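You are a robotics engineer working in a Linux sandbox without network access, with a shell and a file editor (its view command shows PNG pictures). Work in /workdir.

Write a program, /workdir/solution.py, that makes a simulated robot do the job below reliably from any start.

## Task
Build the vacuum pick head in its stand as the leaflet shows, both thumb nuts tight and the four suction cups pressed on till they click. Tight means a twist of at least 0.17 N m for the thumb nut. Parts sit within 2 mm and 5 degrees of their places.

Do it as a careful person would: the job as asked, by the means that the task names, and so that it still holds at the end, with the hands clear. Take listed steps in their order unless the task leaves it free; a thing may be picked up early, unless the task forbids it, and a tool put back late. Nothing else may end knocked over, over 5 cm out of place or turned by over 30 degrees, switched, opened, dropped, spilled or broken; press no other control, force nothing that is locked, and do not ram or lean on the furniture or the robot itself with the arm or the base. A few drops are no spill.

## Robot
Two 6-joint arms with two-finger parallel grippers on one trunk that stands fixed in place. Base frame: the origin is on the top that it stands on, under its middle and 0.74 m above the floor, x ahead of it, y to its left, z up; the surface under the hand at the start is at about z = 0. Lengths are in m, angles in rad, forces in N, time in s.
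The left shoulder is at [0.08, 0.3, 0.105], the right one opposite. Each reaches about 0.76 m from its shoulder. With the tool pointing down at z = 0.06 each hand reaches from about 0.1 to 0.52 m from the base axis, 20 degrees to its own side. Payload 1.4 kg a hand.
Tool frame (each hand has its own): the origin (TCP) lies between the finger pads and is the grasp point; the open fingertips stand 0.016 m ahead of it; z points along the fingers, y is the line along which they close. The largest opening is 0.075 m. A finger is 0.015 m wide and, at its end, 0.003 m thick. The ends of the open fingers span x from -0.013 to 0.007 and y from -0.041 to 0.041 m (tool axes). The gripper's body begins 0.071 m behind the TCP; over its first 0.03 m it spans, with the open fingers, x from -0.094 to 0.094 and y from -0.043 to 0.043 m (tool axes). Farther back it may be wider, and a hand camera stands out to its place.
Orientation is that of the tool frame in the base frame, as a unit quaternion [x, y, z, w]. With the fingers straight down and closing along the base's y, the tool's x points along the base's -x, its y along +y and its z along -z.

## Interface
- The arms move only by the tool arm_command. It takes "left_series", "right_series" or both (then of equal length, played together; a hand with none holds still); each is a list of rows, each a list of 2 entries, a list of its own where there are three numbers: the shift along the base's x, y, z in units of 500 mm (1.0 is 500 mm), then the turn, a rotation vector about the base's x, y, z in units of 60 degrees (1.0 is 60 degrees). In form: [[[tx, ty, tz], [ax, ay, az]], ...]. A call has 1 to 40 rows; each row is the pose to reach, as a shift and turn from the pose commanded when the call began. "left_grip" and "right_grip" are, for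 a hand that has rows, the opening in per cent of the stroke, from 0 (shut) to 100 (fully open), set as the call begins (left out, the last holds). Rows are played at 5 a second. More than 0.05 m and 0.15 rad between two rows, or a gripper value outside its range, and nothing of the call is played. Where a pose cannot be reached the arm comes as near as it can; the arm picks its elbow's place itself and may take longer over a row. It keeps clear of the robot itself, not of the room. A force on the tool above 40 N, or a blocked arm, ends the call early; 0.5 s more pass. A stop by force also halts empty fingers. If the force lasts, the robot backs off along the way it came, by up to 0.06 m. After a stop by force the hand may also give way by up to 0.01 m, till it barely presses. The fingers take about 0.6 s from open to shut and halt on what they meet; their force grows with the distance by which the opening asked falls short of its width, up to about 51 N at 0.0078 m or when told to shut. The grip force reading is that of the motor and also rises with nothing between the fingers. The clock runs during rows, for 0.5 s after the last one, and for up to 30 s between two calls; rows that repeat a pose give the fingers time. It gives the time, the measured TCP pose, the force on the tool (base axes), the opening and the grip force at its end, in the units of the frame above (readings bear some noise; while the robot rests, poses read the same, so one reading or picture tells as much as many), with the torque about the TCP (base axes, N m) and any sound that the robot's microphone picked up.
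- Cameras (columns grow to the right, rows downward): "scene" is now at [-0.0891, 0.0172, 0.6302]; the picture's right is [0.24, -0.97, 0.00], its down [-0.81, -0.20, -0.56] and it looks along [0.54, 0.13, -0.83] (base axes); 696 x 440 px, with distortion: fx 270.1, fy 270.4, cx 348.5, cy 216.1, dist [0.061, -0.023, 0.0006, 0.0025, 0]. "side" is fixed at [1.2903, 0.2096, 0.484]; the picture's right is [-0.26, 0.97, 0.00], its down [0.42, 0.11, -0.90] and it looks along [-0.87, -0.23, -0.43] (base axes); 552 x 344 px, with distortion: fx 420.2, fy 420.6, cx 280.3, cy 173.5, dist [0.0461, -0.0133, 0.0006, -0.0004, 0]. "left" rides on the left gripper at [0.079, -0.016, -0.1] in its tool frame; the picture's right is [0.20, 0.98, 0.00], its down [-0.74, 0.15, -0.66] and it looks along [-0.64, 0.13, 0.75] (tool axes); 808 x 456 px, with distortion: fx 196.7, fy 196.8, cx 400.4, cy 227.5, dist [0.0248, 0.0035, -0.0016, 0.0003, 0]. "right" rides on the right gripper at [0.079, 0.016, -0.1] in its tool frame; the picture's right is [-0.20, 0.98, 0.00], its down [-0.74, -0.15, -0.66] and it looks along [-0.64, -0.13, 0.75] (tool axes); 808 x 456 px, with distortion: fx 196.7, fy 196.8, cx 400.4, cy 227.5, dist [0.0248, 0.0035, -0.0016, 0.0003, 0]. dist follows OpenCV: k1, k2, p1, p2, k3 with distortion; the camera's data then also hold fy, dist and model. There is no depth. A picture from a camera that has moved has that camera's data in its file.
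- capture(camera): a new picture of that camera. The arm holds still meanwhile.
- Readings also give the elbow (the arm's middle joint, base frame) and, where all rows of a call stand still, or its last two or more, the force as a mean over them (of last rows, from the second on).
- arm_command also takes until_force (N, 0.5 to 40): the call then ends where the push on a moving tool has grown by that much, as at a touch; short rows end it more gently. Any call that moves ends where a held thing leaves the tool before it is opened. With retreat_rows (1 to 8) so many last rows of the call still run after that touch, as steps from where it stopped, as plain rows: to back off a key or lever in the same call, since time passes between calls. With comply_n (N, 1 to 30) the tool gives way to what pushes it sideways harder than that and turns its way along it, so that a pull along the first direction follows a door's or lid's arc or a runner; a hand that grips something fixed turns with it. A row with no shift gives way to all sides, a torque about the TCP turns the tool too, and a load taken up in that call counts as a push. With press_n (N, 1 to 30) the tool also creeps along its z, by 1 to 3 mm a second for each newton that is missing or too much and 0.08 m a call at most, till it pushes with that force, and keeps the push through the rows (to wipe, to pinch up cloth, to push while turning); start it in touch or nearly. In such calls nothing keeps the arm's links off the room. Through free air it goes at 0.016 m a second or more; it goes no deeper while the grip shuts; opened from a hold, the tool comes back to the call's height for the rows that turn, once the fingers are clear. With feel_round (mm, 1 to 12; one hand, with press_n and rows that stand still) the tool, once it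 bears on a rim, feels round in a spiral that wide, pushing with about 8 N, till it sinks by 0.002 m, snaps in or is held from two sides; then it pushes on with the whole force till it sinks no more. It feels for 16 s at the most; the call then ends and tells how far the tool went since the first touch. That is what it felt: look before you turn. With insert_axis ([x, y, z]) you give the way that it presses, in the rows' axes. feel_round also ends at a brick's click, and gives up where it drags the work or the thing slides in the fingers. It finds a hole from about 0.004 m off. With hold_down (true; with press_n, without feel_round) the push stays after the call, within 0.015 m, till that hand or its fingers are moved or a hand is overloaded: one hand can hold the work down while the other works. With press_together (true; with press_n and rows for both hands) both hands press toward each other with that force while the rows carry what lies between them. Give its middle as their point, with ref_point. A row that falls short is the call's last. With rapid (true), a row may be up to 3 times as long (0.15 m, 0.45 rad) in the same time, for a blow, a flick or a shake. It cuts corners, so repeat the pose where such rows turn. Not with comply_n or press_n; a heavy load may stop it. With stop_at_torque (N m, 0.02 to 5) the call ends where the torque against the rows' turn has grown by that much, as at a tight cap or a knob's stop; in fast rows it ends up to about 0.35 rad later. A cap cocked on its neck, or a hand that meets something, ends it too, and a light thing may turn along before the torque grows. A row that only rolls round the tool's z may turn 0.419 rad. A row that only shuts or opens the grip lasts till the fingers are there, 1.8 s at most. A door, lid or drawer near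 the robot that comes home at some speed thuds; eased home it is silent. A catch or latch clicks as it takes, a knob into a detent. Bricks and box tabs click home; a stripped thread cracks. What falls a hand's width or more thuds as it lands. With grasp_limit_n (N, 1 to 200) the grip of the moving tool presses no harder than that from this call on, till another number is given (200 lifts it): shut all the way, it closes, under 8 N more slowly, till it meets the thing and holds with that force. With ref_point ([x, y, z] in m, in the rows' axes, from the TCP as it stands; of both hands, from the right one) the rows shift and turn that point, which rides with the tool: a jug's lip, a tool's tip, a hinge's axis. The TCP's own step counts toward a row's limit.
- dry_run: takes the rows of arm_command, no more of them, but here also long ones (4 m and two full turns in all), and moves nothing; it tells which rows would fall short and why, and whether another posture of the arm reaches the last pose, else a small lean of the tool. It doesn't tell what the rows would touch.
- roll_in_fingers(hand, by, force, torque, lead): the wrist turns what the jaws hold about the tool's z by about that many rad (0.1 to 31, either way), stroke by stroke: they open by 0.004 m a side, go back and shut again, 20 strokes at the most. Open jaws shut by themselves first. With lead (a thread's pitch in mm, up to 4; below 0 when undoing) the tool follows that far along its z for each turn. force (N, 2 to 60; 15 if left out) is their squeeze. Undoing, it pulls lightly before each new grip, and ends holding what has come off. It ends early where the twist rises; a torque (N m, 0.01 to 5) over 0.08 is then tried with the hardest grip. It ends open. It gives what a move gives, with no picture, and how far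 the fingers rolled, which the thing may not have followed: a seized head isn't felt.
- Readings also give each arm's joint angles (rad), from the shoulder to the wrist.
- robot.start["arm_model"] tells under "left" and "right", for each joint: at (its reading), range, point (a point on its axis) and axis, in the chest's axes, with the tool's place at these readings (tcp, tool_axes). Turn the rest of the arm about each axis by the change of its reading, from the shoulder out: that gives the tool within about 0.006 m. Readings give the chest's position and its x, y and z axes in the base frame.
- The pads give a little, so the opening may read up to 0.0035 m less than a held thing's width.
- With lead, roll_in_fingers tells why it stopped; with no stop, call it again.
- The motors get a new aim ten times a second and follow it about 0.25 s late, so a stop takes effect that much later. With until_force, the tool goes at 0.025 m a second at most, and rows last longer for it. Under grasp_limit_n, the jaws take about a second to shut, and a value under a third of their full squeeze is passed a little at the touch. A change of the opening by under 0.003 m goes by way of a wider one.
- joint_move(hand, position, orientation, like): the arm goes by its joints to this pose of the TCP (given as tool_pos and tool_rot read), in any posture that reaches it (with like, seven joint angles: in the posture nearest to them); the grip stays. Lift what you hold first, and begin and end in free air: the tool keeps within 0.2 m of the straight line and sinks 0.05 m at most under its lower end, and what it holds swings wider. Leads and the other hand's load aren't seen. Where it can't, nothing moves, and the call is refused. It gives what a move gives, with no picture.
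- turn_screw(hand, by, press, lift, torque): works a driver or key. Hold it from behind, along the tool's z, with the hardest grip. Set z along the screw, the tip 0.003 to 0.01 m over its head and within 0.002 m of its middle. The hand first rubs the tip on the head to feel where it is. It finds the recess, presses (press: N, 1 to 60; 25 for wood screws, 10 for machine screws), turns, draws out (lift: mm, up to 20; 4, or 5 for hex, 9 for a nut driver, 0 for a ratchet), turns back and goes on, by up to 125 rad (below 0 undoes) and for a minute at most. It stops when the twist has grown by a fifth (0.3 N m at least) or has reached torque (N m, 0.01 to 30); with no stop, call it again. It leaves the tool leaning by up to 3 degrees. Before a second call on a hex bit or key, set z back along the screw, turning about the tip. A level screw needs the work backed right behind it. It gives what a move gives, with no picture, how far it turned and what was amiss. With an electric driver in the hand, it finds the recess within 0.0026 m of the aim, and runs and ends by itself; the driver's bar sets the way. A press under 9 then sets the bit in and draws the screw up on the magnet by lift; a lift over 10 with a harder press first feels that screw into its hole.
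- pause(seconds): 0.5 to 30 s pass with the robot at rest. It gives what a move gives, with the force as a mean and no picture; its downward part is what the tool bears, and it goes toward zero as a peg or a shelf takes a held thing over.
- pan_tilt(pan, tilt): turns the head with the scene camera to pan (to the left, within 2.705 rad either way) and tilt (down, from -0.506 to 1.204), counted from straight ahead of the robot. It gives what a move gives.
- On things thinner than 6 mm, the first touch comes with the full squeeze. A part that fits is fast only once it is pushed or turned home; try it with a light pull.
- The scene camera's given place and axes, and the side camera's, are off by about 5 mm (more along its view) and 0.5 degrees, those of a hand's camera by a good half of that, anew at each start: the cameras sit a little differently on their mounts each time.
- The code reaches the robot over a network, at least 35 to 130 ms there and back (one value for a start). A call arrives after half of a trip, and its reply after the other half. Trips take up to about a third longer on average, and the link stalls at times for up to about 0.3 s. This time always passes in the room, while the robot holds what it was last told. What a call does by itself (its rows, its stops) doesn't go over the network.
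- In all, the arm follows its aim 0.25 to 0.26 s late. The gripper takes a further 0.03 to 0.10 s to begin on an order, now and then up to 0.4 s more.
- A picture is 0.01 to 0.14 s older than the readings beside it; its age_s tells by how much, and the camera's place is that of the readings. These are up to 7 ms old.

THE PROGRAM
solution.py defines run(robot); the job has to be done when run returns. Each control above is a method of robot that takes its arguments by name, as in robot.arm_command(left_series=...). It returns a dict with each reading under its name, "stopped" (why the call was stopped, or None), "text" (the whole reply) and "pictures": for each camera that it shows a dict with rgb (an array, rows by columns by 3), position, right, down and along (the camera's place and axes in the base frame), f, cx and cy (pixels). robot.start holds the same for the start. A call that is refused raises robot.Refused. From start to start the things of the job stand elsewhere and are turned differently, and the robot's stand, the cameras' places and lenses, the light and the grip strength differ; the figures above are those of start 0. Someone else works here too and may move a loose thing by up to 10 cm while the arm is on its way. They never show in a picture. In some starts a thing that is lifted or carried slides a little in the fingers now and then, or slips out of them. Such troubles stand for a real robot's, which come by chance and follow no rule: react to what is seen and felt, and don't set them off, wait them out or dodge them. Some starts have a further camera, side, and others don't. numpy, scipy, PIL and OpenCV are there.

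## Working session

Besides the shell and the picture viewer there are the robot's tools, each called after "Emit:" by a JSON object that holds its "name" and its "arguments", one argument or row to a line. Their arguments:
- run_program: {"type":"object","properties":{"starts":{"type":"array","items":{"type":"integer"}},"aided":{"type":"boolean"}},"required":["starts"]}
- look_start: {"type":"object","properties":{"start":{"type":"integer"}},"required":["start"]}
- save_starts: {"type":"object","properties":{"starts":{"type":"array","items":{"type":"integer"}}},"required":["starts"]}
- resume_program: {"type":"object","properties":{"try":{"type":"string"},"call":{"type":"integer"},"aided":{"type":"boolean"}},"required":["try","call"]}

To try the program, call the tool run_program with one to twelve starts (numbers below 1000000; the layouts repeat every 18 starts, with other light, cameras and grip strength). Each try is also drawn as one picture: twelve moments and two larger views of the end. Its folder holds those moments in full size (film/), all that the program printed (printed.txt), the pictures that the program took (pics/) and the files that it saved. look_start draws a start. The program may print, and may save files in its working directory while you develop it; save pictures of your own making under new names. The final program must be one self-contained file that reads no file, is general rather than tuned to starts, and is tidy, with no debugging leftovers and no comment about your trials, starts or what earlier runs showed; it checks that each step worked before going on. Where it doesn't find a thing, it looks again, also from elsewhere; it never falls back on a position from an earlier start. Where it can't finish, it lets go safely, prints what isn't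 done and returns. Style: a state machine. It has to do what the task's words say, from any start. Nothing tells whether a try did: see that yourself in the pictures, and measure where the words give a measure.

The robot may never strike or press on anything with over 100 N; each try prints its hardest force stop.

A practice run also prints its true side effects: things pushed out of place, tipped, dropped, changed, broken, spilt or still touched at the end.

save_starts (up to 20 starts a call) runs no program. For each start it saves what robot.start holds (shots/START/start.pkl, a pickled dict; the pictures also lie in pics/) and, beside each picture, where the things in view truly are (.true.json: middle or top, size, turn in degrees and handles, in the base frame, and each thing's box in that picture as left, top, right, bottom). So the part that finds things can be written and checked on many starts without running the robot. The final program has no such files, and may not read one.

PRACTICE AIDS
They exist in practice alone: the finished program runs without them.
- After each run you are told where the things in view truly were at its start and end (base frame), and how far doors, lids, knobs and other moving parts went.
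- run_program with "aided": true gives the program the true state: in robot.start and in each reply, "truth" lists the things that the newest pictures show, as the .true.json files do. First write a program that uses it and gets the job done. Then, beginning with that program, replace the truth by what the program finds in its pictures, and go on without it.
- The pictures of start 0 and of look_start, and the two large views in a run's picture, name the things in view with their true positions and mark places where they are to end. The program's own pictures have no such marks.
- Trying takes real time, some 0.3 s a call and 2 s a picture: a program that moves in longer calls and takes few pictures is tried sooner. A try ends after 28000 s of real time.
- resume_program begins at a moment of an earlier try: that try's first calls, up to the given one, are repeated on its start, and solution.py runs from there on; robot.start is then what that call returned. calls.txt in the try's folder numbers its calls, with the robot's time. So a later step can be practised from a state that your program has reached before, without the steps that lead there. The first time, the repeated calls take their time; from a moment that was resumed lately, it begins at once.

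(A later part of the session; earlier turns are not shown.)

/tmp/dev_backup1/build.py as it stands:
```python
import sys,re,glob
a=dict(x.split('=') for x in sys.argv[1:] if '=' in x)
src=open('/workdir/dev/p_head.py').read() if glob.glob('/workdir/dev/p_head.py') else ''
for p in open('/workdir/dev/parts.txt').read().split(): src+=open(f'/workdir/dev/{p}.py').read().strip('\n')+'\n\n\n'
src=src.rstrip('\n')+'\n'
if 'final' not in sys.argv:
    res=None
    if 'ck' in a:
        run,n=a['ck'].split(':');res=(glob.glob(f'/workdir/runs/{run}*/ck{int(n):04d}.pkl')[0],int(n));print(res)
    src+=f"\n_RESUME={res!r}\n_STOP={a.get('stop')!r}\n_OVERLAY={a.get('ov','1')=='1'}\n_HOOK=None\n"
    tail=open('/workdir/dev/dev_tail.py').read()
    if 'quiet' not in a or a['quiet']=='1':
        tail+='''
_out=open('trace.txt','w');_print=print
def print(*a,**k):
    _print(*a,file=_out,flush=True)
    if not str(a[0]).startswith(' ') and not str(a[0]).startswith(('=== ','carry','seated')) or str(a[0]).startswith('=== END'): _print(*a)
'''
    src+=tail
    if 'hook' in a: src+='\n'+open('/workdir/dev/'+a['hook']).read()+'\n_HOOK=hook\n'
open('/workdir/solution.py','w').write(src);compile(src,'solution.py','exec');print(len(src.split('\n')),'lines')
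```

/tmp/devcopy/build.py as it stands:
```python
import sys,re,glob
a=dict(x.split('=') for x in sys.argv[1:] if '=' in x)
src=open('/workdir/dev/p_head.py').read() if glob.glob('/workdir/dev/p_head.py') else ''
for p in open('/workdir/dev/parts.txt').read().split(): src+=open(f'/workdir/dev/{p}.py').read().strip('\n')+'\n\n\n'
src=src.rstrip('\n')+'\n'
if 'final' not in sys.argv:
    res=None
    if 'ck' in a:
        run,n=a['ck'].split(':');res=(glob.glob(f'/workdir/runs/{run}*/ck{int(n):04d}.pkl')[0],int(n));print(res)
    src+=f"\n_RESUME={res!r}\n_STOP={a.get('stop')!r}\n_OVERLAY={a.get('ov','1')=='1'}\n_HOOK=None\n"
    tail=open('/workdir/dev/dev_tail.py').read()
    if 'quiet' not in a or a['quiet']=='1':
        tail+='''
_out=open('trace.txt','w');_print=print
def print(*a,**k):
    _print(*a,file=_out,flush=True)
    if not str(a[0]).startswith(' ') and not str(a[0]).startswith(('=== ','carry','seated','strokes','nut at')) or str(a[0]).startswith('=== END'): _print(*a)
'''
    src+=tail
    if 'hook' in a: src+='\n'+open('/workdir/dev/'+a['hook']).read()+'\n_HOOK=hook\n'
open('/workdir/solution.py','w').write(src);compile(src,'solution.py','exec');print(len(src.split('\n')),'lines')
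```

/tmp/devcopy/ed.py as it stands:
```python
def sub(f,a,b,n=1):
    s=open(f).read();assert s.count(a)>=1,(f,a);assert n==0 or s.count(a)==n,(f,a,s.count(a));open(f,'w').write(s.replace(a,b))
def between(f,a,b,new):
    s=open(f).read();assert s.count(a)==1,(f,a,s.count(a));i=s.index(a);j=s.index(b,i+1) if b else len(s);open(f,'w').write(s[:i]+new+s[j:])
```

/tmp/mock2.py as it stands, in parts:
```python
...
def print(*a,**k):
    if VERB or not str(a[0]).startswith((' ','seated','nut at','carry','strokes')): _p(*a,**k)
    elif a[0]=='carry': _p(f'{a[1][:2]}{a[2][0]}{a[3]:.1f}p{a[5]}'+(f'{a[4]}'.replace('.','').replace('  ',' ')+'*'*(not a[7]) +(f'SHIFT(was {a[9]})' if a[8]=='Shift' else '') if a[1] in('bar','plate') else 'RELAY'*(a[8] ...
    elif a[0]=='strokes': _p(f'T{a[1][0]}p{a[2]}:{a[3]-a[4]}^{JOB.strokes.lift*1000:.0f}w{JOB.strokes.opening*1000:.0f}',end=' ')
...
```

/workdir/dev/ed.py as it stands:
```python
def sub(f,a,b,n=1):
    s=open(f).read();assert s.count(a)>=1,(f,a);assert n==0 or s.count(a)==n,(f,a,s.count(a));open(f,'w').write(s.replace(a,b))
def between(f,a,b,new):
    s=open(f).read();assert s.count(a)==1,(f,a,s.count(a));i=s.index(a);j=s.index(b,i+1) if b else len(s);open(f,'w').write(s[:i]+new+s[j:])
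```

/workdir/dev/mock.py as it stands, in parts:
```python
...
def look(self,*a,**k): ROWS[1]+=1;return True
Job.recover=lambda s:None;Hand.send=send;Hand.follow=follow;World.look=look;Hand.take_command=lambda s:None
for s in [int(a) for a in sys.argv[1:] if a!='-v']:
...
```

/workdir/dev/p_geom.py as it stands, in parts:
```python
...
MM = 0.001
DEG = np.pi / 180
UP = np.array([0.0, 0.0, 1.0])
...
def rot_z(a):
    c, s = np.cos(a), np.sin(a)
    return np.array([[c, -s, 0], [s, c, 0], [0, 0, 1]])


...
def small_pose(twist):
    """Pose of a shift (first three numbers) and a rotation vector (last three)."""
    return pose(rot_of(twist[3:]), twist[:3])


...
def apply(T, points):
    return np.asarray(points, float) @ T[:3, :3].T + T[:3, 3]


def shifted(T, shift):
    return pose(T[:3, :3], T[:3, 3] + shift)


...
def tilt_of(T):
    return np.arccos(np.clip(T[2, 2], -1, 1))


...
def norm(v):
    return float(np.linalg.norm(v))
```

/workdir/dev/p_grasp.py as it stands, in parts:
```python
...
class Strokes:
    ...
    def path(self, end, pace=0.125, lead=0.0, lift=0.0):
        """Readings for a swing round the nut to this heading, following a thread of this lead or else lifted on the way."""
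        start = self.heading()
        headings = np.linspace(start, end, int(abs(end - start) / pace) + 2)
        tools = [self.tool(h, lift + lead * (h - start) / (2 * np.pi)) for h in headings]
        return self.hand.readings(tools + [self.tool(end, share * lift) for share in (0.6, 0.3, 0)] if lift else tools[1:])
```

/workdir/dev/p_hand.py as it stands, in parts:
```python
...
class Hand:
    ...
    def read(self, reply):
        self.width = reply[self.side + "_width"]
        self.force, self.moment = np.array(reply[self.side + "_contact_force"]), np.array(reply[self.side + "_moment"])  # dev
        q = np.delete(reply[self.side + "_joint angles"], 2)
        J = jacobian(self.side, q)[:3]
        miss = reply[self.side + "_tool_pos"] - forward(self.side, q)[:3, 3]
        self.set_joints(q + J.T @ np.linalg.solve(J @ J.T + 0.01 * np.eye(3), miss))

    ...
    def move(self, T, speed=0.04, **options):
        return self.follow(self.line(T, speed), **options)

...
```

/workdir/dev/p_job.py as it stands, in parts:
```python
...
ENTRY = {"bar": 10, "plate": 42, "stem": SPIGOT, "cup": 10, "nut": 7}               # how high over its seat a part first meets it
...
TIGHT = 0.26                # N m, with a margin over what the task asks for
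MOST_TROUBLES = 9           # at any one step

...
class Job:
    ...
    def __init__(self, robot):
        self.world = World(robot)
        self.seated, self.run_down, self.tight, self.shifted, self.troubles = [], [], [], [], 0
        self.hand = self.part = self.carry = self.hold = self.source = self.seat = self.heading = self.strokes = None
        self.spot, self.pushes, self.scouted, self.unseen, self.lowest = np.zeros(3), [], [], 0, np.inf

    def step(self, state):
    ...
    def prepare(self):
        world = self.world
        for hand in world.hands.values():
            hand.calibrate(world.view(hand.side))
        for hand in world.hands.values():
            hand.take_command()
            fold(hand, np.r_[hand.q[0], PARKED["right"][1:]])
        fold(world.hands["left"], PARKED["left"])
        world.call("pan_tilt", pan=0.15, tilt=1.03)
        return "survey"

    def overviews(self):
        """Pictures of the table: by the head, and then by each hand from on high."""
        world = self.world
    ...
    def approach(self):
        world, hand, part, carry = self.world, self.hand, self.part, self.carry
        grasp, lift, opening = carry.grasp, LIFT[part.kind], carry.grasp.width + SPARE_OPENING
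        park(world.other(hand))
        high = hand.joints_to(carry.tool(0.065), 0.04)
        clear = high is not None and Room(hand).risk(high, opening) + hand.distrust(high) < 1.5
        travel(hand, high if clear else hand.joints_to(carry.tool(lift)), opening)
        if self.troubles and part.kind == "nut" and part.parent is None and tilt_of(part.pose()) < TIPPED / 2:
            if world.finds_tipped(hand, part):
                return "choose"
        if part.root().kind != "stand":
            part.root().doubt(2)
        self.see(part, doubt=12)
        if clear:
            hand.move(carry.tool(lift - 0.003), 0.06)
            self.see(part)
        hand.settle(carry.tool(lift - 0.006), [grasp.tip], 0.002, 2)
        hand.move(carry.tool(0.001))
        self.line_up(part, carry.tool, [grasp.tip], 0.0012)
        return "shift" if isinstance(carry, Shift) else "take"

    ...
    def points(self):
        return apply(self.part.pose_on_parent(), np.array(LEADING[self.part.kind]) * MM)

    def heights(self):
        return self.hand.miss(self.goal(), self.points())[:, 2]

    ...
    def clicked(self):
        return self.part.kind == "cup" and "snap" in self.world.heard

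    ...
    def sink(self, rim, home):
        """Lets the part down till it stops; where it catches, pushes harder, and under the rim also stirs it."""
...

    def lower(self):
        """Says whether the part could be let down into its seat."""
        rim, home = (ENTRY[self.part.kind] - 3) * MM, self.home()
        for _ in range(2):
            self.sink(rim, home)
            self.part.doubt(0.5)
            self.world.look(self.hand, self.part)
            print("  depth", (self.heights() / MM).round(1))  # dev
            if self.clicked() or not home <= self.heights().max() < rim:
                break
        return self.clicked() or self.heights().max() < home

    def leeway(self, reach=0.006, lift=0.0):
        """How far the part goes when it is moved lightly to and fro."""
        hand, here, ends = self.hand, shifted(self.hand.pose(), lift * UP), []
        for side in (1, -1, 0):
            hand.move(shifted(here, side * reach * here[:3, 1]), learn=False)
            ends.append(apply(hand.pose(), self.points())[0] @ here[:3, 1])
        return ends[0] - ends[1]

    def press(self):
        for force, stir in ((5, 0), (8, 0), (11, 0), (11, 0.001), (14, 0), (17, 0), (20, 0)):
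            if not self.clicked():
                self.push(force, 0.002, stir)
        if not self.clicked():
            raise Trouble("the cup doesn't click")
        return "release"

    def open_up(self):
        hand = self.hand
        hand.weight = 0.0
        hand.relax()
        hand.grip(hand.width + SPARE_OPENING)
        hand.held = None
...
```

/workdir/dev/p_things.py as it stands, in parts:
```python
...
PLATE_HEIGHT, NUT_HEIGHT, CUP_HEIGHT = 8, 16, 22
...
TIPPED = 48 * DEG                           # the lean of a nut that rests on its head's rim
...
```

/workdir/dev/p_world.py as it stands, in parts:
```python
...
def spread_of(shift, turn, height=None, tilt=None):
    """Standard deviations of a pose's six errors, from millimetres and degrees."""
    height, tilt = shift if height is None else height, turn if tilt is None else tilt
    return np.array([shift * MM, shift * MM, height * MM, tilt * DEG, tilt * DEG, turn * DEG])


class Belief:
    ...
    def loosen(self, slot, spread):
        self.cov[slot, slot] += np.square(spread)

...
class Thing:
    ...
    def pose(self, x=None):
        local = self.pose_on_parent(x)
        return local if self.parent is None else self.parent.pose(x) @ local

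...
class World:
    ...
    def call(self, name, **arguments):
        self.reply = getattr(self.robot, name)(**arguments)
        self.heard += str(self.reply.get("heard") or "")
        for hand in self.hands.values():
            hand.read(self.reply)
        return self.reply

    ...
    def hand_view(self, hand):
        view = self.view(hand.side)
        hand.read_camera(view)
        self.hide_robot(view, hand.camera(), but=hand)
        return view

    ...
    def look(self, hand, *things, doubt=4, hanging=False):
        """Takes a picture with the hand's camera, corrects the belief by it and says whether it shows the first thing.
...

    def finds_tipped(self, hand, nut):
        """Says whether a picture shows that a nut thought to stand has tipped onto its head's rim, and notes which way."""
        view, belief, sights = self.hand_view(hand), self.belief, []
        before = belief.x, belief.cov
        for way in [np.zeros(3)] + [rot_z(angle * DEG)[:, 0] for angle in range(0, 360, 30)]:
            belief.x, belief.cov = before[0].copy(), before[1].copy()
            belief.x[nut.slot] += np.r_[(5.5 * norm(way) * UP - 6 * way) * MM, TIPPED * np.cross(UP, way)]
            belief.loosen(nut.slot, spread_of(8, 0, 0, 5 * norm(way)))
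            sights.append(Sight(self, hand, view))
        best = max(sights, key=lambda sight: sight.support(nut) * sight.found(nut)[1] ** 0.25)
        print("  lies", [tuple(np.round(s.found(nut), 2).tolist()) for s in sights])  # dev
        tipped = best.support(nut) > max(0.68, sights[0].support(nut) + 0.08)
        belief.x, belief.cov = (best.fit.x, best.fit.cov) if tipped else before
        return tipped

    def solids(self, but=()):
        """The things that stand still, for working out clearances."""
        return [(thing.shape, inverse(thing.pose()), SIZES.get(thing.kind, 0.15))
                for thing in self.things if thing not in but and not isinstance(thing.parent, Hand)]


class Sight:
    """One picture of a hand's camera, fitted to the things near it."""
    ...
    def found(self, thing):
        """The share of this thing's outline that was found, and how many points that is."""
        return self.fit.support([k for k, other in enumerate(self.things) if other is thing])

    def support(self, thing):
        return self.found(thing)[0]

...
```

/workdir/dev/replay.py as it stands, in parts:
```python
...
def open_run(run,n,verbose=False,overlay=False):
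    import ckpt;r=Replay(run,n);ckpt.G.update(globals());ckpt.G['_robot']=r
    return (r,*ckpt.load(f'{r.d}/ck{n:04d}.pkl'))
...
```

```bash
cd /workdir/dev && cat replay.py; python3 - <<'E'
from ed import *
between('p_world.py','    def finds_tipped(','    def solids(','''    def finds_tipped(self, hand, nut):
        """Says whether a picture shows that a nut thought to stand has tipped onto its head's rim, and notes which way."""
        view, belief = self.hand_view(hand), self.belief
        before, middle = (belief.x, belief.cov), belief.x[nut.slot[:3]]
        for doubt in (8, 2):
            sights = []
            for way in [np.zeros(3)] + [rot_z(angle * DEG)[:, 0] for angle in range(0, 360, 30)]:
                belief.x, belief.cov = before[0].copy(), before[1].copy()
                belief.x[nut.slot] = np.r_[middle + (5.5 * norm(way) * UP - 6 * way) * MM, TIPPED * np.cross(UP, way)]
                belief.loosen(nut.slot, spread_of(doubt, 0, 0, 5 * norm(way)))
                sights.append(Sight(self, hand, view))
            best = max(sights, key=lambda sight: sight.support(nut))
            middle = apply(small_pose(best.fit.x[nut.slot]), NUT_HEIGHT / 2 * MM * UP) * (1, 1, 0)
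            print("  lies", " ".join("%.2f:%d" % s.found(nut) for s in sights))  # dev
        tipped = best.support(nut) > max(0.68, sights[0].support(nut) + 0.05)
        belief.x, belief.cov = (best.fit.x, best.fit.cov) if tipped else before
        return tipped

''')
sub('p_job.py','''        if self.troubles and part.kind == "nut" and part.parent is None and tilt_of(part.pose()) < TIPPED / 2:
''','''        if self.nuts_upset and part.kind == "nut" and part.parent is None and tilt_of(part.pose()) < TIPPED / 2:
''')
sub('p_job.py','''        self.spot, self.pushes, self.scouted, self.unseen, self.lowest = np.zeros(3), [], [], 0, np.inf
''','''        self.spot, self.pushes, self.scouted, self.unseen, self.lowest, self.nuts_upset = np.zeros(3), [], [], 0, np.inf, False
''')
sub('p_job.py','''            return "survey"
        if not hand.aim_known:
''','''            return "survey"
        self.nuts_upset |= part.kind == "nut"
        if not hand.aim_known:
''')
between('p_job.py','    def lower(self):','    def press(self):','''    def lower(self):
        """Says whether the part could be let down into its seat."""
        rim, home = (ENTRY[self.part.kind] - 3) * MM, self.home()
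        for _ in range(2):
            self.sink(rim, home)
            self.part.doubt(0.5)
            self.world.look(self.hand, self.part)
            print("  depth", (self.heights() / MM).round(1))  # dev
            if self.clicked() or not home <= self.heights().max() < rim:
                break
        if self.part.kind == "nut" and self.seat.final:
            return self.heights().max() < 2 * home and self.on_stud(rim, home)
        return self.clicked() or self.heights().max() < home

    def leeway(self):
        """How far the part goes along when the hand sways lightly from side to side."""
        hand, here, ends = self.hand, self.hand.pose(), []
        for side in (1, -1, 0):
            hand.move(shifted(here, side * SWAY * here[:3, 1]), learn=False)
            ends.append(apply(hand.pose(), self.points())[0] @ here[:3, 1])
        print("  leeway", round((ends[0] - ends[1]) / MM, 1), (self.heights() / MM).round(1))  # dev
        return ends[0] - ends[1]

    def on_stud(self, rim, home):
        """Feels whether the stud holds the nut from the sides, and the nut sinks no farther."""
        for _ in range(3):
            before, held = self.heights().max(), self.leeway() < 0.8 * SWAY
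            self.sink(rim, home)
            if before - self.heights().max() < 0.002:
                return held
        return False

''')
sub('p_job.py','''MOST_TROUBLES = 9 ''','''SWAY = 0.006                # to either side, in feeling for the stud
MOST_TROUBLES = 9 ''')
E
```

```text
# replays logged replies and pictures from a checkpoint:  replay.py RUN_startN CALL [states]
exec(open('/workdir/dev/lib.py').read())
import resource
class End(Exception): pass
class Replay:
    Refused=KeyError
    def __init__(s,run,n):
        s.d=glob.glob(f'/workdir/runs/{run}*')[0];s.L=pickle.load(open(s.d+'/log.pkl','rb'));s.n=n;s.truth=None;s.t=0
        s.pics=[f for f in sorted(glob.glob(s.d+'/pics/*.png')) if not os.path.basename(f).startswith('000')]
        s.first=s.L[0][0];s.pic={l[0]:f for l,f in zip([l for l in s.L if l[1]=='capture'],s.pics)}
    def __getattr__(s,name):
        def f(**k):
            s.n+=1
            if s.n-s.first>=len(s.L) or s.L[s.n-s.first][1]!=name: raise End(f'{s.n} {name}')
            rep=dict(s.L[s.n-s.first][3]);s.t=rep.get('time',s.t)
            if name=='capture': rep['pictures']={k['camera']:load_pic(s.pic[s.n])}
            return rep
        return f
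def open_run(run,n,verbose=False,overlay=False):
    import ckpt;r=Replay(run,n);ckpt.G.update(globals());ckpt.G['_robot']=r
    return (r,*ckpt.load(f'{r.d}/ck{n:04d}.pkl'))
def traced(overlay=True):
    g=globals();g['_RESUME']=g['_STOP']=g['_HOOK']=None;g['_OVERLAY']=overlay
    exec(open('/workdir/dev/dev_tail.py').read(),g)
if __name__=='__main__' and sys.argv[0].endswith('replay.py'):
    import cProfile,pstats
    r,job,state=open_run(sys.argv[1],int(sys.argv[2]));print('rss',resource.getrusage(0).ru_maxrss//1024)
    pr=cProfile.Profile();t=time.process_time();pr.enable()
    try:
        for _ in range(int(sys.argv[3])):
            print('==',state,r.n,round(time.process_time()-t,1),resource.getrusage(0).ru_maxrss//1024);state=job.step(state)
    except End as e: print('diverged',e)
    pr.disable();print('cpu',time.process_time()-t,'rss',resource.getrusage(0).ru_maxrss//1024)
    pstats.Stats(pr).sort_stats('tottime').print_stats(14)
```

```bash
cd /workdir/dev && sed -i 's/self.leeway() < 0.8 \* SWAY/self.leeway() < 0.9 * SWAY/' p_job.py && cat > t_tip.py <<'E'
exec(open('replay.py').read().split("if __name__")[0])
import re
for run in sorted(glob.glob('/workdir/runs/032_*')):
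    L=open(run+'/trace.txt').read().split('\n');last=None
    for l in L:
        m=re.match(r'=== approach #(\d+)',l)
        if m: last=int(m[1])
        if l.startswith('  lies') and not(run.endswith('189') and last>200):
            r,job,state=open_run(os.path.basename(run),last);w=job.world
            while r.L[r.n+1-r.first][1]!='capture': w.call(r.L[r.n+1-r.first][1])
            ok=w.finds_tipped(job.hand,job.part);print(run[-3:],last,ok,job.part.pose()[:3,2:].T.ravel())
E
OMP_NUM_THREADS=1 python3 t_tip.py
```

```text
  lies 0.29:16 0.95:58 0.43:26 0.40:26 0.42:27 0.64:41 0.53:33 0.60:36 0.59:37 0.62:40 0.44:28 0.32:20 0.63:38
  lies 0.56:32 0.96:59 0.42:27 0.47:30 0.42:28 0.44:29 0.56:33 0.62:36 0.31:20 0.59:39 0.46:29 0.49:30 0.48:30
182 199 True [ 0.7239 -0.1273  0.678   0.1585  0.1193  0.0055]
  lies 0.22:12 0.37:23 0.70:43 0.25:14 0.45:26 0.71:43 0.30:20 0.55:34 0.56:34 0.50:29 0.47:27 0.41:22 0.40:23
  lies 0.94:53 0.68:43 0.53:33 0.76:47 0.80:44 0.71:43 0.74:46 0.54:34 0.39:22 0.43:25 0.57:33 0.45:25 0.56:34
183 163 False [0.     0.     1.     0.2083 0.1191 0.    ]
  lies 0.96:55 0.35:21 0.73:47 0.79:49 0.84:47 0.72:41 0.73:46 0.22:14 0.59:37 0.26:14 0.45:26 0.59:35 0.57:35
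  lies 0.96:55 0.46:28 0.52:32 0.78:49 0.85:48 0.75:45 0.78:49 0.76:49 0.42:27 0.56:35 0.54:33 0.47:27 0.57:34
183 177 False [0.     0.     1.     0.2101 0.1194 0.    ]
  lies 0.69:38 0.49:27 0.35:20 0.40:24 0.72:45 0.87:55 0.87:54 0.71:43 0.77:44 0.69:39 0.80:49 0.71:45 0.49:28
  lies 0.69:38 0.51:31 0.41:25 0.52:31 0.79:50 0.87:55 0.85:54 0.66:40 0.77:44 0.69:39 0.82:51 0.72:46 0.58:35
185 164 True [-0.4395  0.5891  0.678   0.2039  0.1179  0.0055]
  lies 0.66:40 0.50:32 0.87:56 0.54:36 0.91:55 0.61:37 0.76:50 0.79:53 0.64:42 0.54:35 0.49:29 0.53:34 0.47:30
  lies 0.67:40 0.64:44 0.87:56 0.92:60 0.92:55 0.60:37 0.57:35 0.80:53 0.79:53 0.76:51 0.41:26 0.54:33 0.56:36
187 162 True [0.1858 0.7335 0.6538 0.239  0.1969 0.0055]
  lies 0.54:28 0.40:23 0.38:22 0.50:31 0.45:24 0.30:16 0.40:23 0.62:37 0.55:33 0.33:20 0.82:46 0.79:45 0.42:24
  lies 0.49:26 0.49:28 0.54:31 0.41:25 0.46:25 0.40:22 0.39:22 0.42:24 0.42:26 0.39:23 0.56:33 0.75:42 0.37:20
189 162 True [ 0.302  -0.7607  0.5746  0.3126  0.045   0.0055]
  lies 0.81:45 0.57:35 0.41:24 0.37:21 0.48:29 0.50:31 0.63:38 0.57:30 0.61:37 0.62:38 0.68:42 0.54:33 0.50:31
  lies 0.81:45 0.54:33 0.56:33 0.55:33 0.53:32 0.50:31 0.60:37 0.58:32 0.64:35 0.64:39 0.63:40 0.55:34 0.48:29
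193 163 False [ 0.      0.      1.      0.0945 -0.1465  0.    ]
  lies 0.94:77 0.71:58 0.72:58 0.73:52 0.77:57 0.72:59 0.75:63 0.55:44 0.54:46 0.57:49 0.65:63 0.54:35 0.57:44
  lies 0.94:77 0.70:58 0.69:56 0.78:56 0.77:57 0.73:59 0.74:61 0.55:44 0.62:53 0.56:49 0.54:46 0.53:34 0.56:44
194 173 False [ 0.      0.      1.      0.086  -0.1823  0.    ]
```

```bash
cd /workdir/dev && python3 - <<'E'
from ed import *
between('p_world.py','    def finds_tipped(','    def solids(','''    def finds_tipped(self, hand, nut):
        """Says whether a picture shows that a nut thought to stand has tipped onto its head's rim, and notes which way."""
        view, belief, sights = self.hand_view(hand), self.belief, []
        before, middle = (belief.x, belief.cov), belief.x[nut.slot[:3]]
        ways = [np.zeros(3)] + [rot_z(angle * DEG)[:, 0] for angle in range(0, 360, 30)]
        for doubt in (8, 2):
            for way in ways:
                belief.x, belief.cov = before[0].copy(), before[1].copy()
                belief.x[nut.slot] = np.r_[middle + (5.5 * norm(way) * UP - 6 * way) * MM, TIPPED * np.cross(UP, way)]
                belief.cov[np.ix_(nut.slot[3:], nut.slot[3:])] += np.outer(way, way) * (8 * DEG) ** 2
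                nut.doubt(doubt)
                sights.append(Sight(self, hand, view))
            best = max(sights, key=lambda sight: sight.support(nut))
            middle = apply(small_pose(best.fit.x[nut.slot]), NUT_HEIGHT / 2 * MM * UP) * (1, 1, 0)
            print("  lies", " ".join("%.2f:%d" % s.found(nut) for s in sights[-13:]))  # dev
        tipped = best.support(nut) > max(0.68, *(standing.support(nut) + 0.05 for standing in sights[::len(ways)]))
        belief.x, belief.cov = (best.fit.x, best.fit.cov) if tipped else before
        return tipped

''')
E
OMP_NUM_THREADS=1 python3 t_tip.py | grep -v lies; grep -h "sees nut" ../runs/032_start18[2579]/trace.txt | grep tilt4 | sed 's/ x\[[^]]*\]//' | awk '!s[$9 $10]++' | cut -c1-130 | head
```

```text
182 199 True [ 0.7407 -0.121   0.6609  0.1584  0.1193  0.0055]
183 163 False [0.     0.     1.     0.2083 0.1191 0.    ]
183 177 False [0.     0.     1.     0.2101 0.1194 0.    ]
185 164 True [-0.521   0.566   0.6388  0.2051  0.1184  0.0055]
187 162 True [0.2198 0.735  0.6414 0.2386 0.1968 0.0055]
189 162 True [ 0.1509 -0.7394  0.6561  0.3143  0.0439  0.0055]
193 163 False [ 0.      0.      1.      0.0945 -0.1465  0.    ]
194 173 False [ 0.      0.      1.      0.086  -0.1823  0.    ]
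      sees nut s0.92 at[158.4 119.5 5.5] up[41.4 -7.4] yaw4.6 true[170 120 11] yaw-159.0 tilt48 err[-5.8 -1.5 -0.1]
      sees nut s0.93 at[158.5 119.7 5.5] up[41.2 -7.9] yaw4.8 true[170 120 11] yaw-159.0 tilt48 err[-5.7 -1.4 -0.0]
      sees nut s0.95 at[158.4 119.8 5.5] up[41.1 -8.2] yaw5.0 true[170 120 11] yaw-159.0 tilt48 err[-5.8 -1.3 -0.0]
      sees nut s0.95 at[158.4 119.8 5.5] up[41.0 -8.4] yaw5.1 true[170 120 11] yaw-159.0 tilt48 err[-5.9 -1.3 -0.0]
      sees nut s0.94 at[200.9 120.0 5.5] up[-26.6 31.9] yaw9.8 true[205 122 11] yaw-124.0 tilt47 err[-7.8 2.5 0.0]
      sees nut s0.84 at[201.1 120.1 5.5] up[-26.8 31.5] yaw9.7 true[205 122 11] yaw-124.0 tilt47 err[-7.7 2.5 0.0]
      sees nut s0.84 at[201.1 120.0 5.5] up[-26.6 31.6] yaw9.6 true[205 122 11] yaw-124.0 tilt47 err[-7.6 2.4 0.0]
      sees nut s0.93 at[201.0 120.0 5.5] up[-26.6 31.3] yaw9.4 true[205 122 11] yaw-124.0 tilt48 err[-7.7 2.4 0.1]
      sees nut s0.83 at[238.1 196.9 5.5] up[13.8 42.2] yaw-6.4 true[238 200 11] yaw-141.0 tilt47 err[2.1 2.7 -0.4]
      sees nut s0.95 at[238.1 197.5 5.5] up[14.4 41.0] yaw-6.3 true[238 200 11] yaw-141.0 tilt47 err[2.1 3.2 -0.3]
```

```bash
cd /workdir/dev && sed -i 's/^Job.recover=lambda s:None;/Job.leeway=lambda s:0;Job.recover=lambda s:None;/' mock.py && (OMP_NUM_THREADS=1 python3 mock.py 9 & OMP_NUM_THREADS=1 python3 mock.py 13; wait) && mkdir -p old/v29 && cp p_*.py old/v29/ && python3 build.py && rm -rf ../runs/031_*/pics ../runs/031_*/film
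```

```text
13: bal1.2p10[0 0 5] bal1.2p10[0 0 5] str1.9p25 str1.9p25 str2.0p25 str1.9p15 str1.6p15 pll1.8p10[0 0 3] nur1.9p10 Tlp5:170^3w41 nul3.2p20 Tlp5:170^3w34 Tlp5:170^3w41 cul1.9p20 cur2.0p20 cur1.9p15 cur1.8p10 END finish cpu14 move996 looks157
9: bal1.2p10[0 0 5] bal1.2p10[0 0 5] str1.9p25 str1.9p25 str1.9p25 str1.8p15 str1.6p15 pll1.8p10[0 0 3] nur1.8p10 Tlp5:170^3w41 nur7.2p-25 Tlp5:170^3w34 Tlp5:170^3w41 cur2.1p25 cur2.1p20 cur2.1p15 cur1.9p10 END finish cpu37 move1020 looks156
2412 lines
```

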